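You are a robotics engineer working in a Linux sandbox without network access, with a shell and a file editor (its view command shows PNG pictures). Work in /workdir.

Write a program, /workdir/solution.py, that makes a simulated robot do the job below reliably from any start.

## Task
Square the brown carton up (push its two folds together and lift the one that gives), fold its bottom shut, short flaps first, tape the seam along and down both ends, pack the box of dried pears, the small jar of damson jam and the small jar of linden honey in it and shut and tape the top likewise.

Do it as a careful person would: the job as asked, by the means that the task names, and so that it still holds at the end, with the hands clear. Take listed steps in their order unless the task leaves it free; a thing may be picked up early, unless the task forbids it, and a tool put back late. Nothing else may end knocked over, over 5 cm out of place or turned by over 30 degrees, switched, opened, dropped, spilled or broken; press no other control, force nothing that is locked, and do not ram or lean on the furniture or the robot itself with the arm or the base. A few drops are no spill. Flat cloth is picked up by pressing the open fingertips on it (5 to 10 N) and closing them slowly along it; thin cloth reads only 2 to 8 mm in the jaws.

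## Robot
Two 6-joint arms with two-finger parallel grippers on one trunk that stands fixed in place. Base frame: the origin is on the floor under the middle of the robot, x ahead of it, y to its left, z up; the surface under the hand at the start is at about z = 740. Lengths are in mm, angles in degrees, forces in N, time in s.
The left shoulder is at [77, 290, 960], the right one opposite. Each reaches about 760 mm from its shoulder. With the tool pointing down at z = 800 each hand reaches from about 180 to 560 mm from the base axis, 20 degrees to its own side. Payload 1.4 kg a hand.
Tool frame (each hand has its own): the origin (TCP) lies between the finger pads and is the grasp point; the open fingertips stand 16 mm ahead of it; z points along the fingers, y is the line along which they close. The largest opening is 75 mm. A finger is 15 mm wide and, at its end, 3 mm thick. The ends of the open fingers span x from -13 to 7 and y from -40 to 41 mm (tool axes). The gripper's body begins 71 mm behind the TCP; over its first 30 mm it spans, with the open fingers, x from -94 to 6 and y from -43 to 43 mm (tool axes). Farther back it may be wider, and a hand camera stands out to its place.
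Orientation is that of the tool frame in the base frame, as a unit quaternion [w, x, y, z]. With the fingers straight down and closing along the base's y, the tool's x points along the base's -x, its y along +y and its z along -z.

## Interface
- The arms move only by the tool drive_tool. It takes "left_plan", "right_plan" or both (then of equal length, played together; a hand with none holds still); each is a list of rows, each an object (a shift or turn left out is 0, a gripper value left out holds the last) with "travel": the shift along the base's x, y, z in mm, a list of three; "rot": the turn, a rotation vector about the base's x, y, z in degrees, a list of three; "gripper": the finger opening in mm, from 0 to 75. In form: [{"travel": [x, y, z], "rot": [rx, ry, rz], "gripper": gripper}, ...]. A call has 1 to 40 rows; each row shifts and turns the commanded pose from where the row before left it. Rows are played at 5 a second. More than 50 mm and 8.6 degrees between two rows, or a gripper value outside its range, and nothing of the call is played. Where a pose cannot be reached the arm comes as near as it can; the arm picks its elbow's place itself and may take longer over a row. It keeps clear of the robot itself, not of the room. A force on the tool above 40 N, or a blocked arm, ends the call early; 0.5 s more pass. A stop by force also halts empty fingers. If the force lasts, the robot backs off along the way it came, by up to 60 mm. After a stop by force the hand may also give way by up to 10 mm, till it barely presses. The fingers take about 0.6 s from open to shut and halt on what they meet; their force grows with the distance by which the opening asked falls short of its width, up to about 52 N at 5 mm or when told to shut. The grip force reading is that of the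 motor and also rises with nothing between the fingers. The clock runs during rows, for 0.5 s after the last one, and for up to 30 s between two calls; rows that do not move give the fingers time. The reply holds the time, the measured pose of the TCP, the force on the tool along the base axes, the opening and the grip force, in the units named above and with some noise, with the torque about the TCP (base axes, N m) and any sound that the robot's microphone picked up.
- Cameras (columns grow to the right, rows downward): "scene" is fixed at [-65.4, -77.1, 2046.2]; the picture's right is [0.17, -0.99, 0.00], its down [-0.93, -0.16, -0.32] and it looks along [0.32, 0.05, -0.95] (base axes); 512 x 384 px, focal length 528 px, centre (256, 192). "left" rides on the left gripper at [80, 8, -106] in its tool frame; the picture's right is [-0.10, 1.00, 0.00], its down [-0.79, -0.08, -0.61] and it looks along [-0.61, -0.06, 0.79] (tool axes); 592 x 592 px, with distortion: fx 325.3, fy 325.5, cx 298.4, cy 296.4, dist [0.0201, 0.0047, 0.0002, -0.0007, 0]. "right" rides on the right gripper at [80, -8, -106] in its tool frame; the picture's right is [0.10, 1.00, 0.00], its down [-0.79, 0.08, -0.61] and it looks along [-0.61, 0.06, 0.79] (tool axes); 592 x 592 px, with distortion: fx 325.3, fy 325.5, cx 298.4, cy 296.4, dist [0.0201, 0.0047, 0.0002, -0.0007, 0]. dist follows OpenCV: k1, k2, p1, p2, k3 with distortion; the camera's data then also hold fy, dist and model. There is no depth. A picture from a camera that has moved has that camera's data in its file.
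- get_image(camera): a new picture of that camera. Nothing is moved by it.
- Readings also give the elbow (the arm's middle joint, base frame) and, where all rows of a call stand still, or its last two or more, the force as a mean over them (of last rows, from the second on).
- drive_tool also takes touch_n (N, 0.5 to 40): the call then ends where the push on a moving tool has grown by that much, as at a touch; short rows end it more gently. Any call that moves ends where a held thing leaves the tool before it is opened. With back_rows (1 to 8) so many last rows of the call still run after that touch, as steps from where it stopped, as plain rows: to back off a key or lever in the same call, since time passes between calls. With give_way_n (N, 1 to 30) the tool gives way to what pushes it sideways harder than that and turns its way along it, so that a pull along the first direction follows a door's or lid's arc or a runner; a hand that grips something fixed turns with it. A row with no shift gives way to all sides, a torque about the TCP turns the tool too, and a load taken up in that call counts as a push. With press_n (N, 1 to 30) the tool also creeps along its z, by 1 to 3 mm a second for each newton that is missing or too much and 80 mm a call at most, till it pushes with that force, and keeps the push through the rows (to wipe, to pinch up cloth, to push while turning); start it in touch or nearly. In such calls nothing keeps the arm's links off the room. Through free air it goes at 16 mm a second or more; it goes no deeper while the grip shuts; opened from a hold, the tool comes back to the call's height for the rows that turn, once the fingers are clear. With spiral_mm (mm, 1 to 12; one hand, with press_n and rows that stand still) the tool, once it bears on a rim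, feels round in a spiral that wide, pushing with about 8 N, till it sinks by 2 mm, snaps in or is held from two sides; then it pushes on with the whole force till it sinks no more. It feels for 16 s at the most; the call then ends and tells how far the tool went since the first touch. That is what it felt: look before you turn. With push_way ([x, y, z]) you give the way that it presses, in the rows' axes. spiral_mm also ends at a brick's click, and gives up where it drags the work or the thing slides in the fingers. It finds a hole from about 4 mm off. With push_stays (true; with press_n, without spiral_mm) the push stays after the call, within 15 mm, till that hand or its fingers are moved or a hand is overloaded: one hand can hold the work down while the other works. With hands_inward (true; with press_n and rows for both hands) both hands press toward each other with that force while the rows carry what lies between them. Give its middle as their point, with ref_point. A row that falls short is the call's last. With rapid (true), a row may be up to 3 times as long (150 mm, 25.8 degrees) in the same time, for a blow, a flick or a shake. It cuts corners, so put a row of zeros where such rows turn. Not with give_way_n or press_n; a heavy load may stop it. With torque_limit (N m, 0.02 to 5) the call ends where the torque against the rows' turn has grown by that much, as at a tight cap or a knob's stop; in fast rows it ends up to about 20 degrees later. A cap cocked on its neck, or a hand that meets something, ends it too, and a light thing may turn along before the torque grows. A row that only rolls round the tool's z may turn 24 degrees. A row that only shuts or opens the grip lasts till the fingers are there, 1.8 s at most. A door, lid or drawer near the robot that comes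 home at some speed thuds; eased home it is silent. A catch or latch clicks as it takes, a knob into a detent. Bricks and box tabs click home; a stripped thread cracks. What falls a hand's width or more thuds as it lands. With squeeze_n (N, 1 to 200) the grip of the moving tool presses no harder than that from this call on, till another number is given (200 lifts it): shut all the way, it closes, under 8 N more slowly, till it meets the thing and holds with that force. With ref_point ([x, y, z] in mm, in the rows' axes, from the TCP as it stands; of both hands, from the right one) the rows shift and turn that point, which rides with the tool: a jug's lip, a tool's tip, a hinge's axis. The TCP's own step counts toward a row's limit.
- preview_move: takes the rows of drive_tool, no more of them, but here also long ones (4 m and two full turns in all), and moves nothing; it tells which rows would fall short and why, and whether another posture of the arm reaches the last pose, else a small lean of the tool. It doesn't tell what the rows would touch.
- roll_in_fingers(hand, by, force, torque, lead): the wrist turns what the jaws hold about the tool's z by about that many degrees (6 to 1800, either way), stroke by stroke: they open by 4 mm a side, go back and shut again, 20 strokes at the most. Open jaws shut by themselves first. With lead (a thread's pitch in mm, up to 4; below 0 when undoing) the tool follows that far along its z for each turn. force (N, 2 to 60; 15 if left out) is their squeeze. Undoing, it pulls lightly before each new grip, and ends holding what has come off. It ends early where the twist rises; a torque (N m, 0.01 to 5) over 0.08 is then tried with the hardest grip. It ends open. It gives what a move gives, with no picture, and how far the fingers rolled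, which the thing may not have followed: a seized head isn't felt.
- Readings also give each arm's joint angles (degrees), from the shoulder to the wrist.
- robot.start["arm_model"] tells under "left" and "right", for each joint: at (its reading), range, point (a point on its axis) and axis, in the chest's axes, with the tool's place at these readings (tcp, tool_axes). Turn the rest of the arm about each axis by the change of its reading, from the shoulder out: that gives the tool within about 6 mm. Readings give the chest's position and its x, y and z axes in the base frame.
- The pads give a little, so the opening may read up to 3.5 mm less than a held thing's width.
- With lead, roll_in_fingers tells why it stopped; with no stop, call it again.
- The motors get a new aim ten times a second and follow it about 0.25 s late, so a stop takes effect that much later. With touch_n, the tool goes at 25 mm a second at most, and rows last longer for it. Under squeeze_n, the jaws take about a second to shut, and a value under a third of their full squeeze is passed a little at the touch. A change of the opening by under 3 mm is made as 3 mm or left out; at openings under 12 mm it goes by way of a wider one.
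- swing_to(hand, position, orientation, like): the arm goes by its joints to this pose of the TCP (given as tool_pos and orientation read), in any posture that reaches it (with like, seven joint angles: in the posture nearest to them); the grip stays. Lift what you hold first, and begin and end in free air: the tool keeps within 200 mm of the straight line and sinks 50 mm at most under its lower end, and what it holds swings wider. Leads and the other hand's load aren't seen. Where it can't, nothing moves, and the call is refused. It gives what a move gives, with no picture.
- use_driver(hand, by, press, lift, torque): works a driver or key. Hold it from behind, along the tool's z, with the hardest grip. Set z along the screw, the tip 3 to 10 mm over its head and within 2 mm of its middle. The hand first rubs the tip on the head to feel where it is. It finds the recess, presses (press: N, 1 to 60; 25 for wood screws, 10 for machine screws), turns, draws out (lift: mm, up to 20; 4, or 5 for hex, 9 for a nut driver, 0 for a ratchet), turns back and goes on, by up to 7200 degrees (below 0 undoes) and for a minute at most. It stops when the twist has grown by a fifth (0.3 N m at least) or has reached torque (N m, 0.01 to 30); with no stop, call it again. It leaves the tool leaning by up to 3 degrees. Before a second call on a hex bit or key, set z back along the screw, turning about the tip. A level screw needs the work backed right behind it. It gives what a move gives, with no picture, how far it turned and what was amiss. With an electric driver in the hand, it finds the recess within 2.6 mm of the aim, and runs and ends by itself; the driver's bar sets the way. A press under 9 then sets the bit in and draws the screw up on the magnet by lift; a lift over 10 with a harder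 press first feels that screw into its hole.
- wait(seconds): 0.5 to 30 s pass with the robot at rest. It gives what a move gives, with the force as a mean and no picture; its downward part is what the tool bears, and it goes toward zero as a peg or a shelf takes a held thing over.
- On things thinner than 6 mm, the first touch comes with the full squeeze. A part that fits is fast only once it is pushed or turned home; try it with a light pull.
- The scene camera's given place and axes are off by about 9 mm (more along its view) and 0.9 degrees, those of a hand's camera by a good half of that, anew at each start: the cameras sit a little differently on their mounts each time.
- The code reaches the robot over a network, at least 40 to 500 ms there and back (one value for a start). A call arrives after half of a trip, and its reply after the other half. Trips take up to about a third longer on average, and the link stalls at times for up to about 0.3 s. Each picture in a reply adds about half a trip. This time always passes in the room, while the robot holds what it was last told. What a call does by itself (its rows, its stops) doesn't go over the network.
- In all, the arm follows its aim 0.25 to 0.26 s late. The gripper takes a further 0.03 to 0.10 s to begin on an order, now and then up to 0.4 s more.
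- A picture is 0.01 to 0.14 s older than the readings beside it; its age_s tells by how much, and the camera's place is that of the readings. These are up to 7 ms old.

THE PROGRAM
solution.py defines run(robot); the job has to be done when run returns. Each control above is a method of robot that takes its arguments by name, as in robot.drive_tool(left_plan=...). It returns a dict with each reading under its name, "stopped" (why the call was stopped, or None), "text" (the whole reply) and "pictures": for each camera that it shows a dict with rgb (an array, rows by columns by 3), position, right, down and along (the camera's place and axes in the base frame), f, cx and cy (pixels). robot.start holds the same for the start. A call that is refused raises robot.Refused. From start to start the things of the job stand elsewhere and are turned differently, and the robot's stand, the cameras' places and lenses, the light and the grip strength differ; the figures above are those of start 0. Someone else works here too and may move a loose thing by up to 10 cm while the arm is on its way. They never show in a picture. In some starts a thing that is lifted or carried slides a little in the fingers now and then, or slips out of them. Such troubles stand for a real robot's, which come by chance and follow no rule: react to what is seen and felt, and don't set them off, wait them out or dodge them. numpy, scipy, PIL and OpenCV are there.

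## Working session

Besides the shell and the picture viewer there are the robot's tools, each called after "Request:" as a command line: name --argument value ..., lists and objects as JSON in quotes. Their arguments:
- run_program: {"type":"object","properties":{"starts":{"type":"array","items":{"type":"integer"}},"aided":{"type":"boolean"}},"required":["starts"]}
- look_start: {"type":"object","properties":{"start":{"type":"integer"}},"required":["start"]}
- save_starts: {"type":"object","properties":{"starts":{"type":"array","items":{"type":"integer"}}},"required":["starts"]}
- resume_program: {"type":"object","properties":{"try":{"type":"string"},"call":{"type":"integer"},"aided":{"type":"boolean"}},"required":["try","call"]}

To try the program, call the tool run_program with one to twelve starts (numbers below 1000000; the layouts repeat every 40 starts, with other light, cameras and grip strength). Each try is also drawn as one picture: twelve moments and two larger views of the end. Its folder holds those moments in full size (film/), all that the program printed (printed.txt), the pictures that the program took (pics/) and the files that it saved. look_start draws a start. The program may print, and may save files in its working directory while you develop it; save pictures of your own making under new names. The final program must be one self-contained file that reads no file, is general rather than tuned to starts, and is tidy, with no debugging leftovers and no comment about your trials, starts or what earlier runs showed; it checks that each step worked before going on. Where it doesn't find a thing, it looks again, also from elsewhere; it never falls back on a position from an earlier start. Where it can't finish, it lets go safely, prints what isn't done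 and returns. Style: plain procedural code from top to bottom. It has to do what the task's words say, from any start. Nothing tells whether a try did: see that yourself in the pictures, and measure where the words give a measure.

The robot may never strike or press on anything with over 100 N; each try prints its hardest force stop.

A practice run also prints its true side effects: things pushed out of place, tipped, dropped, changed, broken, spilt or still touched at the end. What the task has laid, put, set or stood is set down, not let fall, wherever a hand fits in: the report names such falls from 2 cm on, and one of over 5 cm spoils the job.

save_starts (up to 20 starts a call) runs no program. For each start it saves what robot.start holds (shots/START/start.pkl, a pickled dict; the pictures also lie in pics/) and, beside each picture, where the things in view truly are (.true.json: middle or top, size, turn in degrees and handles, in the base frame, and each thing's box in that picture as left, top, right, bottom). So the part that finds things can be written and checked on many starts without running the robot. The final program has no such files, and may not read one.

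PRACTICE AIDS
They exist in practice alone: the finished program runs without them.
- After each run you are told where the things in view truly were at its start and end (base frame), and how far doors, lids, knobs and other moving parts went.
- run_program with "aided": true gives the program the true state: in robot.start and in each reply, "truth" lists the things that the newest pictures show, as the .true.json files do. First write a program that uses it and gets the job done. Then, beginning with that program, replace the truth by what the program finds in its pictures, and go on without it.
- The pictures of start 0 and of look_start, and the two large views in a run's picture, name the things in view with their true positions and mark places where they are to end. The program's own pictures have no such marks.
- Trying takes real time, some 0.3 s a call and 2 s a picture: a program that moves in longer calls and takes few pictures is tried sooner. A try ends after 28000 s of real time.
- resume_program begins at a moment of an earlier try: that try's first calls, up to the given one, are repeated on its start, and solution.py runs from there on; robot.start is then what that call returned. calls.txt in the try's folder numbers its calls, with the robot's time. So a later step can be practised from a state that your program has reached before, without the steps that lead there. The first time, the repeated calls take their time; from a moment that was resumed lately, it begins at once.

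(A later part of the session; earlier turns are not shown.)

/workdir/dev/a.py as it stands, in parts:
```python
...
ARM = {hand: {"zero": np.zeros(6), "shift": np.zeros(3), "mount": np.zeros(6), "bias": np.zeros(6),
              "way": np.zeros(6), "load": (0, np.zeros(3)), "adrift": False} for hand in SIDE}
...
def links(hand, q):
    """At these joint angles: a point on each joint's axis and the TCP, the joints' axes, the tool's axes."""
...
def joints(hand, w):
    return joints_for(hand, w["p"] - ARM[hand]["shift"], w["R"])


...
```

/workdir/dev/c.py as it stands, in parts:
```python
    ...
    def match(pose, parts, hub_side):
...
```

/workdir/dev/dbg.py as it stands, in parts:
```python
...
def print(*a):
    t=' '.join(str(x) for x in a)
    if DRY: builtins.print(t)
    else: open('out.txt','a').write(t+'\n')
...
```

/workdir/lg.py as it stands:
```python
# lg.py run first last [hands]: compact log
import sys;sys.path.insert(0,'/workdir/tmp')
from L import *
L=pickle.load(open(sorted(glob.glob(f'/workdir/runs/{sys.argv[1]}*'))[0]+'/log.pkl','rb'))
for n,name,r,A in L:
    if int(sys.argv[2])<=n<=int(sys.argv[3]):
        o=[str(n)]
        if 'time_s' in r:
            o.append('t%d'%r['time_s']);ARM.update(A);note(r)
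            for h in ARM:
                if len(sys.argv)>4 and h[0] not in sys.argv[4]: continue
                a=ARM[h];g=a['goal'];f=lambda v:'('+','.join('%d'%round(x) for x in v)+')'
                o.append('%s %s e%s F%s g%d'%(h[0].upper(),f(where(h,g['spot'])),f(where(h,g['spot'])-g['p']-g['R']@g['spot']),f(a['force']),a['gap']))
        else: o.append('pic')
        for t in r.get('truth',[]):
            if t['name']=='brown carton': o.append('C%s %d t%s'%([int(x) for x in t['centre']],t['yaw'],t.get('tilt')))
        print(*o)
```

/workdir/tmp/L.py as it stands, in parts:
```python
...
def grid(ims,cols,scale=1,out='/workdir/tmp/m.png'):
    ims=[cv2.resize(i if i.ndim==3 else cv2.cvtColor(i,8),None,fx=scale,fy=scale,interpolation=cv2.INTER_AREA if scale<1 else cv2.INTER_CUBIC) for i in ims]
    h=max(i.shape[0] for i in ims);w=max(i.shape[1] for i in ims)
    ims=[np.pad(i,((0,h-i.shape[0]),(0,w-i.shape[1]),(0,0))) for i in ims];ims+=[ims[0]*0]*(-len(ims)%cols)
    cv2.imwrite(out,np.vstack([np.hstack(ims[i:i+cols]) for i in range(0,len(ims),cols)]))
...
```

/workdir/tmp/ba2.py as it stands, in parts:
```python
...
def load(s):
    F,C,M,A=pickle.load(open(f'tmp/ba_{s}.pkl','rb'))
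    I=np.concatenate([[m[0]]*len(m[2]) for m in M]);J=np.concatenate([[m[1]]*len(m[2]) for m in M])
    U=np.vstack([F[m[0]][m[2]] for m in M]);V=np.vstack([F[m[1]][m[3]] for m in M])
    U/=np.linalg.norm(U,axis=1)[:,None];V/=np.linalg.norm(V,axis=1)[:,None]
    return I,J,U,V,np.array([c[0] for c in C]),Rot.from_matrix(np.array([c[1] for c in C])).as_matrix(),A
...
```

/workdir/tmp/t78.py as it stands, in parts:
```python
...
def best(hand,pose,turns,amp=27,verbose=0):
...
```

```bash
cd /workdir && cat dev/c.py
```

```text
# ---------------------------------------------------------------- finding things

BOARD = 3.7
LID = [drum(22.5, 60, 72)]
PEARS = [block((-50, 50), (-22.5, 22.5), (0, 60))]
BOX = "box of dried pears"
GOODS = {BOX: ("green", PEARS), "jar of damson jam": ("red", LID), "jar of linden honey": ("yellow", LID)}
ROLL = vec(38, 7.5, 0)                                                                # the middle of the tape gun's roll
GUN = [block((-153, -23), (-29, -7), (14, 44)), drum(38, 53, 54) + ROLL]             # its red handle and hub
OVERTURNED = [block((-153, -30), (7, 29), (5, 35))]                                   # the handle is all that shows then
PLATE = vec((-27, -33, 2), (-27, 27, 2), (78, 27, 2), (150, -45, 2), (135, -60, 2))
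LIES = ((0, 0), (180, -4), (-90, -21), (-90, 47), (90, -6))                           # its roll and pitch: on a side, on an edge
ROOM = {"white": {}, "clear": TABLE + 130, "face": 1, "gun astray": False}


def ramp(value, low, high):
    return np.clip((value - low) / (high - low), 0, 1)


def hues(view):
    """For each pixel: red against green, green against blue, and brightness, as logarithms."""
    level = np.log(cv2.GaussianBlur(np.float32(view["rgb"]), (0, 0), 0.8) + 8)
    return np.dstack([level[..., 0] - level[..., 1], level[..., 1] - level[..., 2], level[..., 1]])


def sample(view, image, points):
    """An image's values at the pixels of some points, and which of these the view shows."""
    spots, depth = pixels(view, points)
    rows, columns = view["open"].shape
    c, r = np.int32(spots[..., 0].clip(0, columns - 1) + 0.5), np.int32(spots[..., 1].clip(0, rows - 1) + 0.5)
    return image[r, c], view["open"][r, c] & (depth > 30) & (c % (columns - 1) > 0) & (r % (rows - 1) > 0)


def table_grid(z):
    x, y = np.mgrid[140:800:4.0, -800:560:4.0]
    return np.dstack([x, y, np.full_like(x, z)])


def balance(views):
    """Note the hue that the bare table has in each camera."""
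    for camera in {view["camera"] for view in views}:
        samples = [sample(view, hues(view), table_grid(TABLE)[55:110, 80:280]) for view in views if view["camera"] == camera]
        seen = np.vstack([values[shown & (values[..., 2] < 5.5)] for values, shown in samples])
        seen = seen[np.argsort(seen[:, 0] + seen[:, 1])]
        ROOM["white"][camera] = np.median(seen[len(seen) // 8:len(seen) * 3 // 8], axis=0)


def tint(view, colour):
    """How surely each pixel has a colour, from 0 to 1."""
    a, b, light = np.moveaxis(hues(view) - ROOM["white"][view["camera"]], 2, 0)
    if colour == "card":
        return ramp(a + b, 0.14, 0.28) * ramp(a, 0.03, 0.09) * ramp(a - b, 0.35, 0.2)
    if colour == "green":
        return ramp(b - a, 0.15, 0.3) * ramp(-a - 0.15 * b, -0.02, 0.03)
    if colour == "red":
        return ramp(a - b, 0.15, 0.45)
    if colour == "yellow":
        return ramp(b - 2 * a, 0.04, 0.17) * ramp(b, 0.12, 0.28) * np.maximum(ramp(a + 0.15 * b, -0.02, 0.03), view["rgb"][..., 0] > 245)
    return ramp(np.hypot(a, b), 0.22, 0.14) * ramp(light, -1.0, -0.7)


def plan_view(views, colour, z):
    """A map of the level z: above 0 where the views agree that it has the colour, below 0 where they deny it."""
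    grid, votes, count = table_grid(z), 0, 0.5
    for view in views:
        values, shown = sample(view, tint(view, colour), grid)
        votes, count = votes + shown * (2 * values - 1), count + shown
    return np.float32(votes / count)


def on_table(solids, pose):
    return placed(solids, vec(pose[0], pose[1], TABLE), turn(UP, pose[2]))


def spot_of(pose, offset=(0, 0, 0)):
    """A point given in the axes of a thing that lies at a pose (x, y, turn) on the table."""
    return vec(pose[0], pose[1], TABLE) + turn(UP, pose[2]) @ offset


def search(views, colour, solids, turns, allowed):
    """The rough pose on the table where these solids of a colour fit best; `allowed` picks among places."""
    votes = plan_view(views, colour, TABLE + max(solid[:, 2].max() for solid in solids) - 4)
    grid, best = table_grid(TABLE), []
    for angle in turns:
        stamp = np.zeros((121, 121), np.float32)
        for solid in placed(solids, 0, turn(UP, angle)):
            cv2.fillConvexPoly(stamp, cv2.convexHull(np.int32(solid[:, 1::-1] * 4 + 960)), 1, shift=4)
        ring = cv2.dilate(stamp, np.ones((15, 15))) - cv2.dilate(stamp, np.ones((7, 7)))
        score = cv2.filter2D(votes, -1, stamp / stamp.sum()) - cv2.filter2D(votes.clip(0), -1, ring / ring.sum())
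        score[~allowed(grid)] = -9
        best.append((score.max(), *grid.reshape(-1, 3)[score.argmax(), :2], angle))
    return vec(*max(best)[1:])


def standing_out(sure, shown, size):
    """Three layers: how far each pixel's colour stands out from those round it, how sure that colour is, and what is shown."""
    sure, shown = np.float32(sure), np.float32(shown)
    around = cv2.blur(sure * shown, (size, size)) / (cv2.blur(shown, (size, size)) + 1e-3)
    return np.dstack([(sure - 0.15 - 0.7 * around) * shown, sure * shown, shown])


def climb(score, x, steps, scales):
    """The numbers near x that score best; those with a step of 0 stay as they are."""
    ways = np.diag(steps)[np.flatnonzero(steps)]
    for scale in scales:
        simplex = scale * np.eye(len(ways) + 1, len(ways), -1)
        x = x + minimize(lambda y: -score(x + y @ ways), simplex[0], method="Nelder-Mead",
                         options={"initial_simplex": simplex, "xatol": 0.05, "fatol": np.inf, "maxfev": 400}).x @ ways
    return x


def fit(views, colour, shape, guess, steps):
    """Vary a shape's numbers until its outline covers a colour best; gives them and the share of it with that colour."""
    def cover(x):
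        solids, total = shape(x), np.zeros(3)
        for view, corner, layers in crops:
            mask = outline(view, solids, corner, layers.shape[:2])
            total += np.array(cv2.mean(layers, mask)[:3]) * cv2.countNonZero(mask)
        return total

    crops, reach = [], (np.vstack(shape(vec(*guess)))[:, None] + block((-50, 50), (-50, 50), (-10, 30))).reshape(-1, 3)
    for view in views:
        c, r, width, height = cv2.boundingRect(outline(view, [reach]))
        if width > 10 and height > 10:
            crops.append((view, (c, r), standing_out(*(image[r:r + height, c:c + width] for image in (tint(view, colour), view["open"])), 25)))
    x = climb(lambda y: cover(y)[0], vec(*guess), steps, (1.5, -1, 0.5))
    best = cover(x)
    return x, best[1] / (best[2] + 30)


def carton_solids(corner=90, upper=(0, 0, 0, 0), lower=(0, 0, 0, 0)):
    """The carton's walls and flaps round its middle, x along the seam and z through the tube.

    `corner` is the angle between the walls; the flaps' angles go round from the long one at -y."""
    lean = 70 * turn(UP, corner) @ X
    corners, solids = [-100 * X - lean, 100 * X - lean, 100 * X + lean, -100 * X + lean], []
    for i in range(4):
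        a, b, half = corners[i], corners[(i + 1) % 4], (50.5, 46.5)[i % 2]
        along = unit(b - a)
        out = vec(along[1], -along[0], 0)
        solids.append(a + block((0, length(b - a)), (0, BOARD), (-half, half)) @ [along, out, UP])
        for end, angle in ((UP, np.radians(upper[i])), (-UP, np.radians(lower[i]))):
            axes = [along, out * np.cos(angle) + end * np.sin(angle), end * np.cos(angle) - out * np.sin(angle)]
            solids.append(a + half * end + block((2, length(b - a) - 2), (0, BOARD), (0, 70)) @ axes)
    return solids


def lying_solids(corner):
    """The open tube on a long wall, round the middle of that wall's underside."""
    R = turn(X, 90)
    return placed(carton_solids(corner), R @ turn(UP, corner) @ X * 70 + BOARD * UP, R)


FLAT = placed(lying_solids(2), -70 * X, np.eye(3))


def near(point, distance):
    return lambda grid: np.hypot(grid[..., 0] - point[0], grid[..., 1] - point[1]) < distance


def inside_table(points, rim):
    x, y = points[..., 0], points[..., 1]
    return (x > ROOM["near"] + rim) & (y > ROOM["right"] + rim) & (y < ROOM["left"] - rim)


def against_table(view):
    """The view without the pixels that look past the table at the floor, which may be as brown as the card."""
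    sights = np.dstack([(np.indices(view["open"].shape[::-1]).T - view["centre"]) / view["f"], view["open"] * 0 + 1]) @ view["axes"].T
    ends = view["place"] + sights * (TABLE - view["place"][2]) / sights[..., 2:].clip(-9, -0.05)
    return dict(view, open=view["open"] & (inside_table(ends, 4) | (sights[..., 2] > -0.4)))


def find_flat(views):
    """The pose of the flat carton; its x leads from the end with the short wall on top to that with the long one."""
    views = [against_table(view) for view in views]
    guess = search(views, "card", FLAT, range(0, 180, 5), lambda grid: inside_table(grid, 30))
    pose, share = fit(views, "card", lambda x: on_table(FLAT, x), guess, (6, 6, 2))
    if share < 0.8:
        return None
    slits = []
    for end in (-1, 1):
        strip = block(30 * end + np.arange(-12, 13), np.r_[-110:-55:4, 58:112:4], (11,))
        light = [sample(view, hues(view)[..., 2], on_table([strip], pose)[0].reshape(25, -1, 3)) for view in views]
        slits.append(np.hstack([(values - values.mean(0))[:, shown.all(0)] for values, shown in light] + [np.zeros((25, 1))]).mean(1).min())
    return vec(pose[0], pose[1], wrap(pose[2] + (0 if slits[0] < slits[1] else 180)))


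def fit_gun(views, guess):
    pose, share = fit(views, "red", lambda x: on_table(GUN if ROOM["face"] > 0 else OVERTURNED, x), guess, (5, 5, 3))
    return vec(pose[0], pose[1], wrap(pose[2])) if share > 0.6 else None


def find_gun(views, allowed=None):
    """The pose of the lying gun: where its colour is best matched, else where it was last seen if it is seen there."""
    views, seen = [against_table(view) for view in views], None
    if ROOM["face"] > 0:
        seen = fit_gun(views, search(views, "red", GUN, range(0, 360, 6), allowed or (lambda grid: inside_table(grid, 40))))
    return fit_gun(views, ROOM["gun"]) if seen is None and ROOM.get("gun") is not None else seen


def find_fallen_gun(views):
    """The pose of the gun that may lie on either side or on an edge; notes where its hub faces and where its parts are."""
    def match(pose, parts, hub_side):
        handle, roll, plate, *hubs = on_table(parts, pose)
        total = np.zeros(3)
        for view, (red, orange) in zip(views, images):
            behind = int((view["place"] - plate[0]) @ turn(UP, pose[2]) @ hub_side < 0)
            hub, tape, cover = outline(view, [hubs[behind]]), outline(view, [roll]), outline(view, [plate] * behind)
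            for image, mask in ((red, hub | outline(view, [handle]) & ~tape), (orange, tape & ~hub)):
                total += np.array(cv2.mean(image, mask & ~cover)[:3]) * cv2.countNonZero(mask & ~cover)
        return total

    views, found = [against_table(view) for view in views], []
    images = [[standing_out(tint(view, colour), view["open"], size) for colour, size in (("red", 61), ("card", 121))] for view in views]
    grid = table_grid(TABLE)[::3, :180:3]
    grid = grid[grid[..., 0] < min(ROOM["back"] + 70, 720)][:, None]
    for roll, pitch in LIES:
        R = turn(Y, pitch) @ turn(X, roll)
        parts = [(part - 29 * UP) @ R.T for part in (GUN[0], drum(55, 4, 54) + ROLL, PLATE, GUN[1], GUN[1] - 50 * UP,
                                                     block(range(-143, -30, 15), (-18,), (29,)), drum(46, 29, 29)[::10] + ROLL)]
        parts = [part - np.vstack(parts)[:, 2].min() * UP for part in parts]
        scores = np.zeros((36, len(grid)))
        for i, (view, pair), k in itertools.product(range(36), zip(views, images), (0, 1)):
            values, shown = sample(view, pair[k][..., 0], grid + parts[5 + k] @ turn(UP, -10 * i))
            scores[i] += (values * shown).sum(1)
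        for i in np.argsort(-scores.max(1))[:3]:
            guess = vec(*grid[scores[i].argmax(), 0, :2], 10 * i)
            pose = climb(lambda x: match(x, parts[:5], R @ UP)[0], guess, (8, 8, 5), (1,))
            found.append((*match(pose, parts[:5], R @ UP), pose, (R @ UP, parts[1].mean(0), parts[5][2], np.vstack(parts))))
    dbg_gun(found)
    _, matched, area, pose, lie = max(found, key=lambda option: option[0])
    if matched < 0.55 * area + 2000:
        return None
    ROOM.update(lie=lie, face=round(lie[0][2]))
    return vec(*pose[:2], wrap(pose[2]))


def find_good(views, name, allowed=None):
    """The pose of one of the things to be packed, anywhere on the table unless `allowed` says where."""
    colour, solids = GOODS[name]

    def anywhere(grid):
        on_gun = near(spot_of(ROOM["gun"], 30 * X), 80)(grid) | near(spot_of(ROOM["gun"], -90 * X), 80)(grid)
        return inside_table(grid, 0) & ~on_gun & (allowed(grid) if allowed else True)

    turns = range(0, 180, 10) if solids is PEARS else (0,)
    guess = search(views, colour, solids, turns, anywhere)
    pose, share = fit(views, colour, lambda x: on_table(solids, x), guess, (5, 5, 5 if solids is PEARS else 0))
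    return pose if share > 0.42 else None


def find_edges(views, points):
    """Note the table's near and side edges, and how far ahead the foot of what stands at its back begins."""
    bare, grid = plan_view(views, "table", TABLE) > 0, table_grid(TABLE)
    first = max([0, *np.flatnonzero(bare[:70, 75:275].mean(1) < 0.12) + 1])
    ROOM["near"] = grid[first, 0, 0]
    beyond = grid[0, bare[first:].sum(0) < 8, 1]
    ROOM["left"], ROOM["right"] = min([*beyond[beyond > 250], 500.0]), max([*beyond[beyond < -450], -800.0])
    x, y, z = points.T
    tall = (x > 480) & (np.abs(y + 100) < 400) & (z > TABLE + 90) & (z < TABLE + 280)
    ROOM["back"] = np.percentile((x - 0.65 * (z - TABLE))[tall], 10) if tall.sum() > 10 else 700.0


def find_lying(views, guess, corner):
    """The pose of the tube that lies on a long wall, and the angle between its walls."""
    views = [against_table(view) for view in views]
    fits = [fit(views, "card", lambda x: on_table(lying_solids(x[3]), x), (*guess, start), (8, 8, 3, 6)) for start in corner]
    x, share = max(fits, key=lambda found: found[1])
    dbg_fit('lying',x,share)
    return (x[:3], x[3]) if share > 0.8 else None


def standing_solids(flaps, upright, corner=90):
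    """The carton on its shut bottom, or bottom up on the edges of its open top flaps."""
    return placed(carton_solids(corner, flaps, (90 * upright,) * 4), (54.2 if upright else 120.5) * UP, np.eye(3))


def find_standing(views, guess, flaps, upright):
    """The pose of the standing carton, from guesses of it and of the angles of its upper flaps."""
    def shape(x):
        return on_table(standing_solids(x[4:].clip(-40, 90), upright, x[3]), x)

    views, shear = [against_table(view) for view in views], 0 if upright else 4
    x, share = fit(views, "card", shape, (*guess, 90, *flaps), (12, 12, 5, shear, 0, 0, 0, 0))
    x, share = fit(views, "card", shape, x, (0, 0, 0, 0, 10, 10, 10, 10))
    x, share = fit(views, "card", shape, x, (3, 3, 2, shear, 0, 0, 0, 0))
    dbg_fit('standing',x,share)
    return x[:3] if share > 0.85 else None


def find_tumbled(views, guess):
    """The pose of the carton with one end taped shut, and how many quarter turns toward the robot would set it upright."""
    def shape(x):
        return on_table([block((-103.5, 103.5), (-x[3] / 2, x[3] / 2), (0, 322 - x[3]))], x)

    x, share = fit([against_table(view) for view in views], "card", shape, (*guess, 161), (12, 12, 5, 12))
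    dbg_fit('tumbled',x,share)
    if share < 0.85:
        return None
    if x[3] < 163:
        return x[:3], 2 if tape_seen(views, x, vec(0, 0, 175), Y).sum() > 4 else 0
    return x[:3], 1 if tape_seen(views, x, vec(0, -87, 73), UP).sum() > 4 else -1


def flap_angles(views, pose, hinge):
    """How far the right and the left long flap are folded in: the angles at which their rims lie on edges in the views."""
    angles = np.arange(-20, 93, 2)
    rim = np.vstack([block(range(-90, 91, 10), (2,), (70,)), block((-98, 98), (2,), range(30, 70, 8))])
    rims = np.array([on_table([rim * (1, side, 1) @ turn(X, -side * angle) + (0, 70 * side, hinge) for angle in angles], pose) for side in (-1, 1)])
    score = 0
    for view in views:
        edges = cv2.dilate(np.hypot(*np.gradient(hues(view)[..., 2])), np.ones((3, 3)))
        values, shown = sample(view, ramp(edges, 0.015, 0.05), rims)
        score = score + np.where(shown, values, 0.3).mean(2)
    return angles[cv2.blur(score, (3, 1)).argmax(1)]


def find_held_gun(view, gun):
    """The foot and the axes of the gun in the right hand's axes, from a guess of them; None if it is not there."""
    arm = ARM["right"]

    def held(x):
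        return vec(x[0], x[1], 0) + turn(UP, x[2]) @ gun[0], turn(UP, x[2]) @ gun[1]

    x, share = fit([view], "red", lambda x: placed(placed(GUN, *held(x)), arm["p"], arm["R"]), np.zeros(3), (4, 1, 1))
    return held(x) if share > 0.8 else None


def tape_seen(views, pose, middle, across):
    """For each of eight stretches of a seam, whether a view shows it more orange or shinier than the card on both sides."""
    points = on_table([middle + block(range(-88, 89, 25), (-45, -12, 12, 45), (0,)) @ [X, across, UP]], pose)[0].reshape(8, 4, 3)
    samples = [sample(view, hues(view) @ (3, 1, 2), points) for view in views]
    return np.any([(warmth @ (-0.5, 0.5, 0.5, -0.5) > 0.27) & (warmth[:, 1:3].max(1) > warmth[:, ::3].max(1) + 0.15) & shown.all(1)
                   for warmth, shown in samples], axis=0)


def find_roller(before, after, point, axes):
    """How far beside and above a point the gun's roller has come into a view along the seam; None if it has not."""
    offsets = block((0,), range(-70, 71), range(-50, 51)).reshape(141, 101, 3) @ axes.T
    change, shown = sample(after, np.abs(hues(after) - hues(before))[..., :2].sum(2), point + offsets)
    stamp = np.full((71, 45), -0.5, np.float32)
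    stamp[10:-10, 10:] = 1
    score = cv2.filter2D(np.float32(shown * (2 * ramp(change, 0.12, 0.3) - 1)), -1, stamp / stamp.clip(0).sum())[30:-30, 25:-25]
    return offsets[30:-30, 25:-25].reshape(-1, 3)[score.argmax()] if score.max() > 0.4 else None
```

```bash
cd /workdir && for s in 17 20 21; do awk '/MARK m6/{f=1} f' runs/098_start$s/out.txt | cut -c1-110 | head -32 | grep -v "^Trouble in packing the jar" | head -24; echo; done; sed -n '/^def look_standing/,/^def /p' dev/e.py
```

```text
MARK m6 call 407 t=925 C[350, -77, 792] y80 t90 lw87
411 standing [ 422  -85 -100   90] 0.96 err [0.3 0.8 0.2] 
416 shifted L e-1,0,0 F1,0,2 g75 R e2,2,1 F-3,-5,-2 g3 C[356, 61, 794] y54 t90 lw87
421 standing [ 414   22 -125   90] 0.96 err [-0.2  1.   0.6] 
431 pick pears [395. 401.  89.] err [-5.   0.5]
444 down L e0,0,0 F0,0,-1 g44 R e0,1,-1 F2,-1,1 g75 C[354, 60, 792] y54 t90 lw87
451 inside pears [404.8  29.7 145. ] [ -1.9 -11.9  34. ] 0
MARK m7 call 452 t=1012 C[354, 60, 792] y54 t90 lw87
455 standing [ 415   21 -125   90] 0.82 err [0.3 0.1 1.4] C[354, 60, 792] y54 t90 lw87
458 standing [ 413   23 -124   90] 0.85 err [-1.4  2.5  1.8] C[354, 60, 792] y54 t90 lw87
461 standing [ 412   22 -125   90] 0.86 err [-2.9  1.5  0.7] C[354, 60, 792] y54 t90 lw87
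470 pick n jam [292. 296.   0.] err [-2.3 -1.6]
486 down L e0,0,0 F0,0,-1 g45 R e0,-2,-2 F2,0,1 g75 C[354, 60, 792] y54 t90 lw87
493 inside n jam [452.8  77.2   0. ] [-65.5  -2.5  43. ] 0
MARK m8 call 494 t=1089 C[354, 60, 792] y54 t90 lw87
497 standing [ 416   20 -125   90] 0.77 err [ 1.1 -0.8  1. ] C[354, 60, 792] y54 t90 lw87
500 standing [ 412   23 -124   90] 0.80 err [-2.1  3.   1.9] C[354, 60, 792] y54 t90 lw87
503 standing [ 411   22 -125   90] 0.81 err [-3.1  1.7  0.8] C[354, 60, 792] y54 t90 lw87
503 pack line 1873 shift_carton line 1331 look_standing line 1326 L e-3,0,4 F0,0,1 g75 R e0,0,-1 F-3,-1,-3 g75
514 standing [ 415   21 -125   90] 0.77 err [0.5 0.2 0.6] C[354, 60, 792] y54 t90 lw87
517 standing [ 413   24 -124   90] 0.80 err [-1.6  3.2  1.5] C[354, 60, 792] y54 t90 lw87
520 standing [ 412   22 -126   90] 0.81 err [-2.5  1.5  0.4] C[354, 60, 792] y54 t90 lw87
520 pack line 1873 shift_carton line 1331 look_standing line 1326 L e-1,0,0 F1,-1,1 g75 R e-1,0,1 F-3,-1,-2 g7
531 standing [ 415   20 -125   90] 0.77 err [ 0.7 -0.2  0.9] C[354, 60, 792] y54 t90 lw87

MARK m6 call 483 t=1025 C[350, -75, 792] y78 t90 lw87
487 standing [ 419  -86 -102   90] 0.97 err [-2.1  0.1 -0.4] 
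491 shifted L e1,-1,0 F1,1,1 g75 R e0,0,0 F-4,-5,-2 g2 C[355, 59, 793] y54 t90 lw87
497 standing [ 412   20 -126   90] 0.96 err [-2.5  1.3  0.4] 
503 pick pears [296. 349.  60.] err [-1.8  0.1]
   ! 504 stopped in row 5 (left hand): the held thing left the tool; the commanded pose is now the measured on
521 down L e1,-1,2 F1,1,1 g0 R e-1,-2,-1 F0,0,-1 g74 C[354, 58, 792] y54 t90 lw87
528 inside pears None [-191.3 -281.1   30. ] 0
Trouble in packing the box of dried pears: the box of dried pears is not seen in the carton.
528 pack line 1878 L e0,3,1 F-5,2,-1 g75 R e-1,-2,-1 F1,0,0 g74 C[354, 58, 792] y54 t90 lw87
542 standing [ 411   20 -126   90] 0.96 err [-2.9  1.2  0.2] 
545 inside pears None [-191.3 -281.1   30. ] 0
553 pick pears [298. 338.  63.] err [-1.6  0.4]
573 down L e1,0,3 F0,0,2 g44 R e-1,-1,-1 F2,0,1 g74 C[354, 58, 792] y54 t90 lw87
580 inside pears [405.   23.  144.9] [-1.3 -8.4 34. ] 0
MARK m7 call 581 t=1193 C[354, 58, 792] y54 t90 lw87
587 standing [ 412   21 -126   90] 0.87 err [-2.3  2.1  0.4] C[354, 58, 792] y54 t90 lw87
598 pick n jam [429. 240.   0.] err [-4.9 -2.3]
616 down L e1,1,3 F1,-2,3 g45 R e-1,-1,0 F0,0,2 g74 C[354, 58, 792] y54 t90 lw87
623 inside n jam [453.3  68.6   0. ] [-64.8   2.4  43. ] 0
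MARK m8 call 624 t=1267 C[354, 58, 792] y54 t90 lw87
630 standing [ 411   20 -126   90] 0.82 err [-3.1  1.1  0.4] C[354, 58, 792] y54 t90 lw87
634 standing [ 412   20 -125   90] 0.84 err [-2.5  0.9  0.5] C[354, 58, 792] y54 t90 lw87
638 standing [ 412   19 -125   90] 0.84 err [-2.2 -0.   0.8] C[354, 58, 792] y54 t90 lw87

MARK m6 call 463 t=1013 C[348, -73, 792] y79 t90 lw87
467 standing [ 413  -85 -100   90] 0.95 err [-6.4 -1.2  1. ] 
475 shifted L e0,1,0 F2,0,1 g75 R e0,1,1 F-3,-6,-2 g3 C[359, 64, 793] y53 t90 lw87
481 standing [ 411   23 -126   90] 0.96 err [-7.   0.5  1.4] 
495 pick pears [468. 313.  94.] err [-4.1  2.7]
   ! 496 stopped in row 5 (left hand): the held thing left the tool; the commanded pose is now the measured on
512 down L e1,0,3 F0,-1,1 g0 R e-1,2,-3 F-1,0,-1 g74 C[359, 63, 792] y53 t90 lw87
519 inside pears None [-252.9 -115.5   30. ] 0
Trouble in packing the box of dried pears: the box of dried pears is not seen in the carton.
519 pack line 1878 L e0,0,-2 F3,-1,1 g75 R e-1,2,-3 F-1,0,0 g74 C[359, 63, 792] y53 t90 lw87
533 standing [ 411   21 -127   90] 0.95 err [-7.1 -1.2  0.1] 
536 inside pears None [-252.9 -115.5   30. ] 0
545 pick pears [473. 298.  91.] err [-4.3  3.8]
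561 down L e0,0,2 F0,0,4 g44 R e-2,-2,-3 F1,1,1 g74 C[359, 63, 792] y53 t90 lw87
568 inside pears [400.7  29.9 143.1] [  3.  -11.5  34. ] 0
MARK m7 call 569 t=1206 C[359, 63, 792] y53 t90 lw87
573 standing [ 411   21 -127   90] 0.88 err [-6.7 -1.4  0.1] C[359, 63, 792] y53 t90 lw87
580 pick n jam [296. 382.   0.] err [-2.7  2.9]
600 down L e1,-1,2 F0,-1,-1 g45 R e-2,-2,-1 F1,0,2 g74 C[359, 63, 792] y53 t90 lw87
607 inside n jam [452.7  72.3   0. ] [-59.8   3.8  43. ] 0
MARK m8 call 608 t=1278 C[359, 63, 792] y53 t90 lw87
612 standing [ 411   21 -127   90] 0.85 err [-6.7 -1.   0.2] C[359, 63, 792] y53 t90 lw87
615 standing [ 413   19 -126   90] 0.80 err [-5.3 -3.4  1.4] C[359, 63, 792] y53 t90 lw87
619 standing [ 410   23 -126   90] 0.82 err [-7.6  0.7  1.2] C[359, 63, 792] y53 t90 lw87

def look_standing(robot, upright, flaps, guess=None):
    """The pose of the standing carton; the views are kept for further checks."""
    guess = ROOM["carton"] if guess is None else guess
    for aside in (-20, 0, 20):
        ROOM["views"] = look(robot, spot_of(guess, 0.8 * HINGE[upright] * UP), 420, 56, None, aside, TABLE + HINGE[upright] + 100)
        seen = find_standing(ROOM["views"], guess, flaps, upright)
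        if seen is not None:
            ROOM["carton"] = seen
            return seen
    raise Trouble("the carton was not found again")


def shift_carton(robot, upright, flaps, goal, slack=0):
```

```bash
cd /workdir && python3 - <<'E'
import glob,re,collections,numpy as np
D=collections.defaultdict(list)
for f in glob.glob('runs/089_*/out.txt')+glob.glob('runs/098_*/out.txt')+glob.glob('runs/080_*/out.txt'):
    m=-1
    for l in open(f):
        if l.startswith('MARK'): m=int(l.split()[1][1:])
        k=re.match(r'\d+ (standing|lying|tumbled) \[.*?\] (\S+)( err \[(.*?)\])?',l)
        if k: D[m+1,k[1]].append((float(k[2]),np.hypot(*list(map(float,k[4].split()))[:2]) if k[4] else 0,abs(float(k[4].split()[2])) if k[4] else 0))
for k in sorted(D):
    a=np.array(D[k]);print(k,len(a),np.sort(a[:,0])[:4],np.median(a[:,0]),'err max',a[:,1:].max(0).round(1))
E
python3 lg.py 098_start20 502 507 l | cut -c1-200; awk '/MARK m5/{f=1} f' runs/098_start15/out.txt | cut -c1-170 | head -20;  awk '/MARK m4/{f=1} f' runs/098_start23/out.txt | cut -c1-170 | tail -32
```

```text
(2, 'lying') 47 [0.79 0.93 0.93 0.94] 0.97 err max [0. 0.]
(2, 'standing') 35 [0.92 0.93 0.93 0.94] 0.96 err max [4.4 2.3]
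(3, 'standing') 175 [0.89 0.9  0.91 0.91] 0.97 err max [5.8 2.5]
(4, 'standing') 75 [0.9  0.94 0.95 0.95] 0.96 err max [5.3 2.1]
(5, 'standing') 163 [0.9  0.92 0.92 0.93] 0.97 err max [7.2 2. ]
(6, 'standing') 59 [0.91 0.92 0.92 0.92] 0.97 err max [7.1 2.2]
(6, 'tumbled') 65 [0.92 0.92 0.93 0.93] 0.95 err max [0. 0.]
(7, 'standing') 66 [0.92 0.94 0.94 0.95] 0.96 err max [7.2 1.4]
(8, 'standing') 27 [0.82 0.85 0.86 0.86] 0.88 err max [6.8 1.8]
(9, 'standing') 71 [0.77 0.77 0.77 0.77] 0.84 err max [7.6 2.7]
(10, 'standing') 127 [0.82 0.82 0.83 0.83] 0.89 err max [5.4 2.8]
(11, 'standing') 38 [0.93 0.93 0.93 0.94] 0.95 err max [4.4 1.7]
(12, 'standing') 159 [0.78 0.79 0.8  0.82] 0.95 err max [8.  2.3]
502 t1063 L (296,349,739) e(0,0,-1) F(0,-1,0) g66 C[354, 58, 792] 54 t90
503 t1066 L (296,349,739) e(0,0,-1) F(1,-2,6) g44 C[354, 58, 792] 54 t90
504 t1068 L (281,324,872) e(0,0,2) F(0,-1,-2) g28 C[354, 58, 792] 54 t90
505 t1069 L (281,324,872) e(0,0,0) F(0,0,0) g16 C[354, 58, 792] 54 t90
506 t1070 L (281,325,872) e(0,2,0) F(-1,-1,-1) g0 C[354, 58, 792] 54 t90
507 t1075 L (380,39,1003) e(-1,-3,8) F(2,-3,2) g0 C[354, 58, 792] 54 t90
MARK m5 call 392 t=907 C[482, -31, 861] y126 t90 Kb90 fb90 lb90 rb90 lw87
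396 standing [423 -73 -54  87] 0.97 err [ 1.3 -3.4  0.1] 
408 standing [406 -88 -97  87] 0.96 err [ 0.5 -3.6  0.3] 
412 tumbled [410 -87 -97 152] 0.93  
412 turns 2 L e4,0,1 F0,0,-2 g75 R e-2,0,-2 F0,0,2 g75 C[476, -97, 861] y83 t90 Kb90 fb90 lb90 rb90 lw87
423 tumbled [419 -89 -96 166] 0.95  
423 turns 1 L e0,1,4 F-1,0,-2 g75 R e-1,1,2 F0,-2,-1 g75 C[386, -87, 885] y84 t180 Kb90 fb90 lb89 rb89 lw87
   ! 424 the right forearm leant on something, up to 68 N | stopped in row 25 (right hand): the arm was blocked; the commanded pose is now the measured one
Trouble in turning the carton over: a move was stopped (stopped in row 25 (right hand): the arm was blocked; the commanded pose is now the measured one).
426 turn_over line 1833 tumble line 1819 follow_paths line 1191 travel line 866 L e0,1,0 F0,0,-1 g0 R e0,-1,0 F0,0,-1 g0 C[386, -87, 885] y84 t180 Kb90 fb90 lb89 rb89 lw8
   ! 435 the right forearm leant on something, up to 7 N
The right hand could not be drawn back: the right hand finds no way to its work.
   ! 436 the right forearm leant on something, up to 4 N
   ! 439 the right forearm leant on something, up to 9 N
The right hand could not be drawn back: the right hand finds no way to its work.
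Trouble in turning the carton over: the right hand finds no way to its work.
439 turn_over line 1827 look line 893 travel line 857 over_to line 846 L e-1,0,2 F1,0,2 g20 R e4,1,4 F-2,4,3 g40 C[386, -87, 885] y84 t180 Kb90 fb90 lb89 rb89 lw87
The right hand could not be drawn back: the right hand finds no way to its work.
The right hand could not be drawn back: the right hand finds no way to its work.
Trouble in turning the carton over: the right hand finds no way to its work.
MARK m4 call 335 t=672 C[354, -113, 861] y-50 t90 Kb90 fb90 lb90 rb90 lw87
339 standing [412 -71 130  87] 0.98 err [ 0.5 -1.5 -0. ] 
353 standing [419 -74  57  88] 0.97 err [-1.8 -0.1 -1. ] 
369 standing [416 -75  -7  86] 0.98 err [-1.9 -0.5  0.5] 
383 standing [421 -72 -55  89] 0.97 err [-2.8  1.   1. ] 
394 pick gun [ 429. -449.   54.] err [-3.3  0.7]
395 gun [194.2  31.   -2.6] [196.3  -1.7] L e-2,2,-2 F3,0,1 g75 R e0,-1,1 F1,-1,4 g22 C[485, -35, 861] y124 t90 Kb90 fb90 lb90 rb90 lw87
398 gun [191.4  31.9  -2.6] [187.7   7.6] L e-5,3,-3 F2,1,1 g75 R e-6,6,-4 F3,-2,-7 g22 C[485, -35, 861] y124 t90 Kb90 fb90 lb90 rb90 lw87
401 held L e-9,5,2 F-2,2,22 g55 R e-4,-1,-5 F1,-1,-6 g22 C[485, -35, 861] y124 t90 Kb90 fb90 lb90 rb90 lw87
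404 aim [0. 7. 5.] L e-9,5,2 F-2,4,22 g55 R e-6,1,-6 F-4,0,-6 g22 C[485, -35, 861] y124 t90 Kb90 fb90 lb90 rb90 lw87
   ! 409 heard: rip
409 end 1 read [116.   3. -43.] true [117.   5. -46.] L e-10,5,2 F-5,6,22 g55 R e5,-2,3 F7,-5,-3 g22 C[485, -35, 861] y124 t90 Kb90 fb90 lb90 rb90 lw87
   ! 410 heard: rip
   ! 411 heard: rip
411 top 2 read [94.  3. 17.] true [94.  3. 15.] L e-10,5,2 F-2,3,21 g55 R e3,0,1 F2,-1,1 g22 C[485, -35, 861] y124 t90 Kb90 fb90 lb90 rb90 lw87
   ! 412 heard: rip, rip
   ! 414 heard: rip
414 seam read [-27.  -0.  19.] true [-28.   0.  16.] L e-1,0,1 F-1,2,12 g55 R e-3,4,3 F3,0,2 g22 C[485, -35, 861] y124 t90 Kb90 fb90 lb90 rb90 lw87
   ! 415 heard: snap, thud | stopped in row 17 (right hand): the held thing left the tool; the commanded pose is now the measured one
Trouble in taping the other half of the bottom: a move was stopped (stopped in row 17 (right hand): the held thing left the tool; the commanded pose is now the measured o
416 tape line 1773 tape_seam line 1741 go line 309 play line 269 L e-1,0,3 F-1,0,3 g55 R e0,-1,0 F0,0,0 g0 C[485, -35, 861] y124 t90 Kb90 fb90 lb90 rb90 lw87
439 fallen [14469, 6675, 6348, 3486, 3848] ('0.91', 27939, array([ 660.2, -438.6,  110.7]), array([0., 0., 1.])) [[665.0, -438.0, 769.0], 111.0, 0]
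Trouble in taping the other half of the bottom: the right hand finds no way to its work.
439 tape line 1770 move_gun line 1664 nudge_gun line 1601 first_fit line 832 L e-1,3,-2 F1,0,1 g75 R e1,-3,3 F1,-2,2 g75 C[478, -36, 861] y126 t90 Kb90 fb90 lb90 rb90 lw8
464 fallen [14400, 6621, 6294, 3480, 3845] ('0.90', 28004, array([ 659.3, -438.9,  110.5]), array([0., 0., 1.])) [[665.0, -438.0, 769.0], 111.0, 0]
Trouble in taping the other half of the bottom: the right hand finds no way to its work.
464 tape line 1770 move_gun line 1664 nudge_gun line 1601 first_fit line 832 L e0,-2,-1 F2,1,0 g75 R e1,-5,3 F2,-1,2 g75 C[478, -36, 861] y126 t90 Kb90 fb90 lb90 rb90 lw8
489 fallen [14671, 6651, 6399, 3543, 3879] ('0.91', 28420, array([ 659.9, -439.2,  110.4]), array([0., 0., 1.])) [[665.0, -438.0, 769.0], 111.0, 0]
Trouble in taping the other half of the bottom: the right hand finds no way to its work.
489 tape line 1770 move_gun line 1664 nudge_gun line 1601 first_fit line 832 L e0,2,0 F1,0,0 g75 R e1,-5,2 F1,-2,2 g75 C[478, -36, 861] y126 t90 Kb90 fb90 lb90 rb90 lw87
FAILED taping the other half of the bottom
END call 499 t=975 cpu=53
```

```bash
cd /workdir && head -3 runs/098_start15/out.txt | cut -c1-200; python3 lg.py 098_start15 421 440 r | cut -c1-120; grep -H "standing" runs/0[89]?_*/out.txt | awk '$0 ~ /\] 0\.(7|80|81|82)/' | grep -v "098_start\(17\|20\|21\)" | cut -c1-150; cd tmp; python3 - <<'E'
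from L import *
Lg=pickle.load(open('../runs/098_start15/log.pkl','rb'))
for e in Lg:
    if e[0] in(423,424,426,435,439):
        a=e[3]['right'];print(e[0],a['q'],links('right',a['q'])[0][2:].round().tolist(), joints('right',a['goal']))
E
ls ../runs/098_start15/film
```

```text
{'near': 292, 'left': 460, 'right': -792, 'back': 698, 'work': 415} [ 597.2 -493.4   35.8]
MARK m0 call 46 t=86 C[485, -130, 742] y-103 t0
51 pick n jam [342. 149.   0.] err [-2.5 -2.1]
421 t996 R (409,-126,832) e(-1,1,2) F(0,-2,-1) g75 C[386, -87, 885] 84 t180
422 pic C[386, -87, 885] 84 t180
423 pic C[386, -87, 885] 84 t180
424 t1003 R (402,-213,815) e(-3,-1,0) F(1,0,0) g0 C[386, -87, 885] 84 t180
425 t1004 R (402,-213,815) e(-3,-1,0) F(0,0,0) g0 C[386, -87, 885] 84 t180
426 t1005 R (403,-214,815) e(0,-1,0) F(0,0,-1) g0 C[386, -87, 885] 84 t180
427 t1007 R (403,-214,815) e(0,-1,0) F(0,1,-1) g0 C[386, -87, 885] 84 t180
428 t1008 R (403,-214,815) e(0,-1,0) F(0,0,0) g0 C[386, -87, 885] 84 t180
429 t1010 R (403,-214,815) e(0,-1,0) F(0,-1,0) g0 C[386, -87, 885] 84 t180
430 t1011 R (403,-214,815) e(0,-1,0) F(0,-1,0) g0 C[386, -87, 885] 84 t180
431 t1016 R (403,-214,815) e(0,-1,0) F(0,0,0) g0 C[386, -87, 885] 84 t180
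432 t1017 R (403,-214,815) e(0,-1,0) F(0,0,0) g0 C[386, -87, 885] 84 t180
433 t1019 R (403,-214,815) e(0,0,0) F(-1,0,0) g0 C[386, -87, 885] 84 t180
434 t1020 R (402,-214,815) e(0,1,0) F(0,1,1) g20 C[386, -87, 885] 84 t180
435 t1022 R (405,-258,829) e(11,-1,5) F(-2,3,2) g20 C[386, -87, 885] 84 t180
436 t1023 R (403,-259,828) e(9,-2,3) F(-2,4,2) g20 C[386, -87, 885] 84 t180
437 t1025 R (404,-260,828) e(0,-1,0) F(1,1,-1) g20 C[386, -87, 885] 84 t180
438 t1026 R (404,-260,828) e(0,-1,0) F(-1,1,1) g40 C[386, -87, 885] 84 t180
439 t1028 R (407,-288,832) e(4,1,4) F(-2,4,3) g40 C[386, -87, 885] 84 t180
440 t1029 R (407,-289,832) e(4,1,4) F(-2,4,2) g40 C[386, -87, 885] 84 t180
runs/080_start10/out.txt:498 standing [ 415   21 -125   90] 0.82  
runs/080_start56/out.txt:820 standing [ 419  -86 -104   90] 0.78  
runs/080_start56/out.txt:832 standing [ 454 -119  -27   90] 0.82  
runs/080_start56/out.txt:835 standing [ 447 -105  -36   90] 0.79  
runs/080_start56/out.txt:839 standing [ 458 -103  -39   90] 0.80  
runs/098_start10/out.txt:536 standing [ 414   21 -125   90] 0.82 err [0.2 0.5 0.7] C[354, 60, 792] y54 t90 lw87
runs/098_start10/out.txt:582 standing [ 414   21 -125   90] 0.82 err [0.1 0.2 0.9] C[354, 60, 792] y54 t90 lw87
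runs/098_start3/out.txt:593 standing [417 -71 -58  90] 0.82 err [ 1.9 -3.9  0.6] C[355, -107, 792] y121 t90 lt28 lw87
423 [36.9 -5.9 94.  77.8 97.9 29.6] [[54.0, -304.0, 1223.0], [248.0, -158.0, 1291.0], [263.0, -147.0, 1219.0], [279.0, -145.0, 1162.0], [267.0, -146.0, 1047.0]] [37.6 -5.1 92.8 78.5 98.3 30.4]
424 [36.9 -5.9 94.  77.8 97.9 29.6] [[54.0, -304.0, 1223.0], [248.0, -158.0, 1291.0], [263.0, -147.0, 1219.0], [279.0, -145.0, 1162.0], [267.0, -146.0, 1047.0]] [-15.1  53.8 100.6  45.6  12.8 -18.4]
426 [-15.6  54.6  99.3  48.   13.5 -21.6] [[287.0, -363.0, 1113.0], [442.0, -407.0, 919.0], [416.0, -399.0, 851.0], [426.0, -342.0, 838.0], [402.0, -231.0, 815.0]] [-15.3  53.4 100.9  46.4  13.4 -20.3]
435 [-15.7  54.6  99.3  48.   13.4 -21.8] [[287.0, -364.0, 1113.0], [442.0, -407.0, 919.0], [415.0, -400.0, 850.0], [426.0, -342.0, 838.0], [402.0, -232.0, 815.0]] [-22.2  58.5  90.7  72.9  16.9 -42.7]
439 [-22.2  58.3  88.2  72.3  17.2 -43.6] [[287.0, -392.0, 1099.0], [458.0, -462.0, 927.0], [415.0, -445.0, 869.0], [426.0, -387.0, 856.0], [403.0, -278.0, 829.0]] [-25.9  62.   81.8  83.6  19.7 -52.2]
00_0s.png
01_37s.png
02_82s.png
03_125s.png
04_179s.png
05_260s.png
06_359s.png
07_508s.png
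08_702s.png
09_822s.png
10_964s.png
11_1080s.png
```

View /workdir/runs/098_start15/film.png

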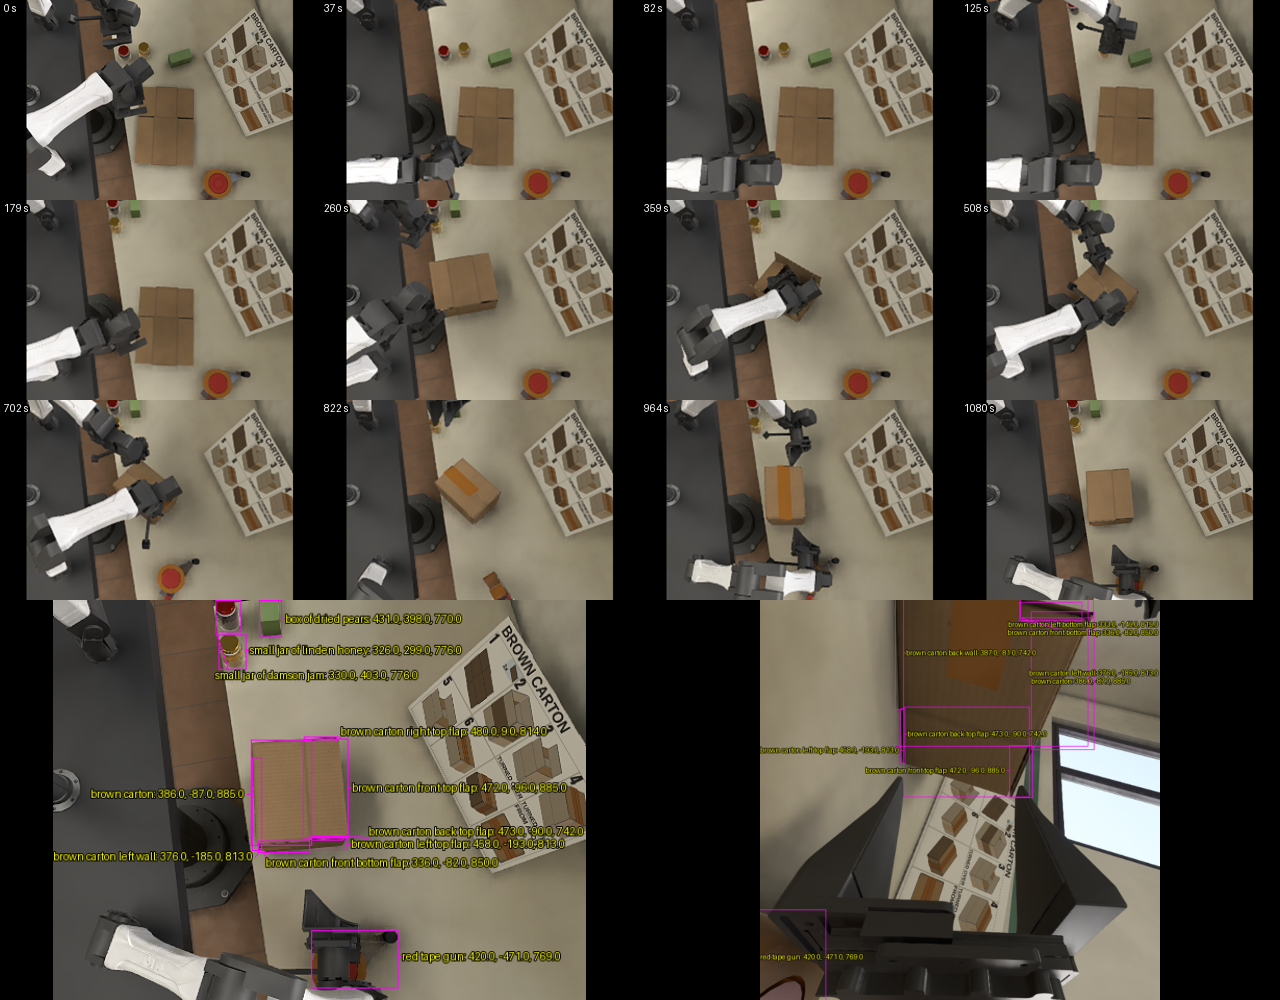

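```bash
cd /workdir && grep -H "leant" runs/0[89]?_*/out.txt | cut -c6-130 | head -20; cd tmp; python3 - <<'E'
from L import *
for d in sorted(glob.glob('../runs/098_*')):
    Lg=pickle.load(open(d+'/log.pkl','rb'));best={}
    for e in Lg:
        for h in ARM:
            a=e[3][h]
            if 'q' not in a: continue
            P=links(h,a['q'])[0]
            if P[4][2]<best.get(h,(1e9,))[0]: best[h]=(P[4][2],e[0],P[4].round(),P[5].round(),a['q'].round())
    print(d[12:],*best['right'][1:],'|',*best['left'][1:3])
E
```

```text
080_start9/out.txt:   ! 150 the left wrist leant on something, up to 5 N
080_start9/out.txt:   ! 151 the left wrist leant on something, up to 5 N
080_start9/out.txt:   ! 152 the left wrist leant on something, up to 6 N
089_start9/out.txt:   ! 110 the left wrist leant on something, up to 8 N
089_start9/out.txt:   ! 111 the left wrist leant on something, up to 9 N
089_start9/out.txt:   ! 112 the left wrist leant on something, up to 11 N
092_start6/out.txt:   ! 411 the right wrist leant on something, up to 5 N
092_start6/out.txt:   ! 412 the right wrist leant on something, up to 5 N
092_start6/out.txt:   ! 413 the right wrist leant on something, up to 4 N
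092_start6/out.txt:   ! 414 the right wrist leant on something, up to 5 N
098_start15/out.txt:   ! 424 the right forearm leant on something, up to 68 N | stopped in row 25 (right hand): the arm was b
098_start15/out.txt:   ! 435 the right forearm leant on something, up to 7 N
098_start15/out.txt:   ! 436 the right forearm leant on something, up to 4 N
098_start15/out.txt:   ! 439 the right forearm leant on something, up to 9 N
098_start18/out.txt:   ! 432 the right forearm leant on something, up to 8 N
098_start18/out.txt:   ! 433 the right forearm leant on something, up to 5 N
098_start18/out.txt:   ! 434 the right forearm leant on something, up to 4 N
098_start18/out.txt:   ! 435 the right forearm leant on something, up to 6 N
098_start18/out.txt:   ! 436 the right forearm leant on something, up to 6 N
098_start2/out.txt:   ! 405 the right forearm leant on something, up to 5 N
start10 434 [ 400. -405.  843.] [ 414. -347.  831.] [-17.  53. 105.  40.  13. -17.] | 127 [481. 220. 840.]
start13 428 [ 410. -398.  845.] [ 424. -341.  832.] [-16.  52. 106.  30.  12.  -7.] | 126 [473. 219. 836.]
start14 433 [ 416. -407.  845.] [ 428. -349.  832.] [-17.  55.  99.  46.  13. -21.] | 136 [452. 223. 837.]
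start15 427 [ 415. -400.  850.] [ 426. -343.  838.] [-16.  55.  99.  48.  13. -22.] | 118 [459. 234. 835.]
start17 399 [ 387. -394.  847.] [ 400. -337.  834.] [-16.  50. 111.  34.  12. -12.] | 97 [464. 229. 835.]
start18 436 [ 432. -405.  849.] [ 443. -348.  837.] [-16.  58.  93.  52.  13. -23.] | 433 [459. 210. 840.]
start19 442 [ 410. -394.  846.] [ 424. -337.  833.] [-15.  51. 108.  27.  12.  -5.] | 442 [486. 205. 836.]
start2 406 [ 430. -402.  846.] [ 441. -344.  833.] [-15.  57.  95.  48.  13. -21.] | 109 [442. 239. 839.]
start20 475 [ 404. -408.  843.] [ 418. -351.  831.] [-17.  54. 104.  40.  13. -16.] | 473 [472. 205. 840.]
start21 455 [ 386. -391.  848.] [ 401. -335.  836.] [-16.  48. 115.  22.  12.  -4.] | 454 [483. 201. 836.]
start23 143 [ 470. -228.  914.] [ 470. -240.  855.] [ 10.  48.  92.  42. 101.   9.] | 146 [466. 231. 834.]
start3 423 [ 421. -400.  849.] [ 432. -342.  836.] [-15.  56.  97.  49.  13. -22.] | 421 [488. 208. 833.]
```

```bash
cd /workdir/tmp && python3 - <<'E'
from L import *
ims=[cv2.imread('../runs/098_start15/film/'+f) for f in('10_964s.png','11_1080s.png','00_0s.png','08_702s.png')]
print([i.shape for i in ims]);grid(ims,2,1.0)
E
```

```text
[(400, 640, 3), (400, 640, 3), (400, 640, 3), (400, 640, 3)]
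```

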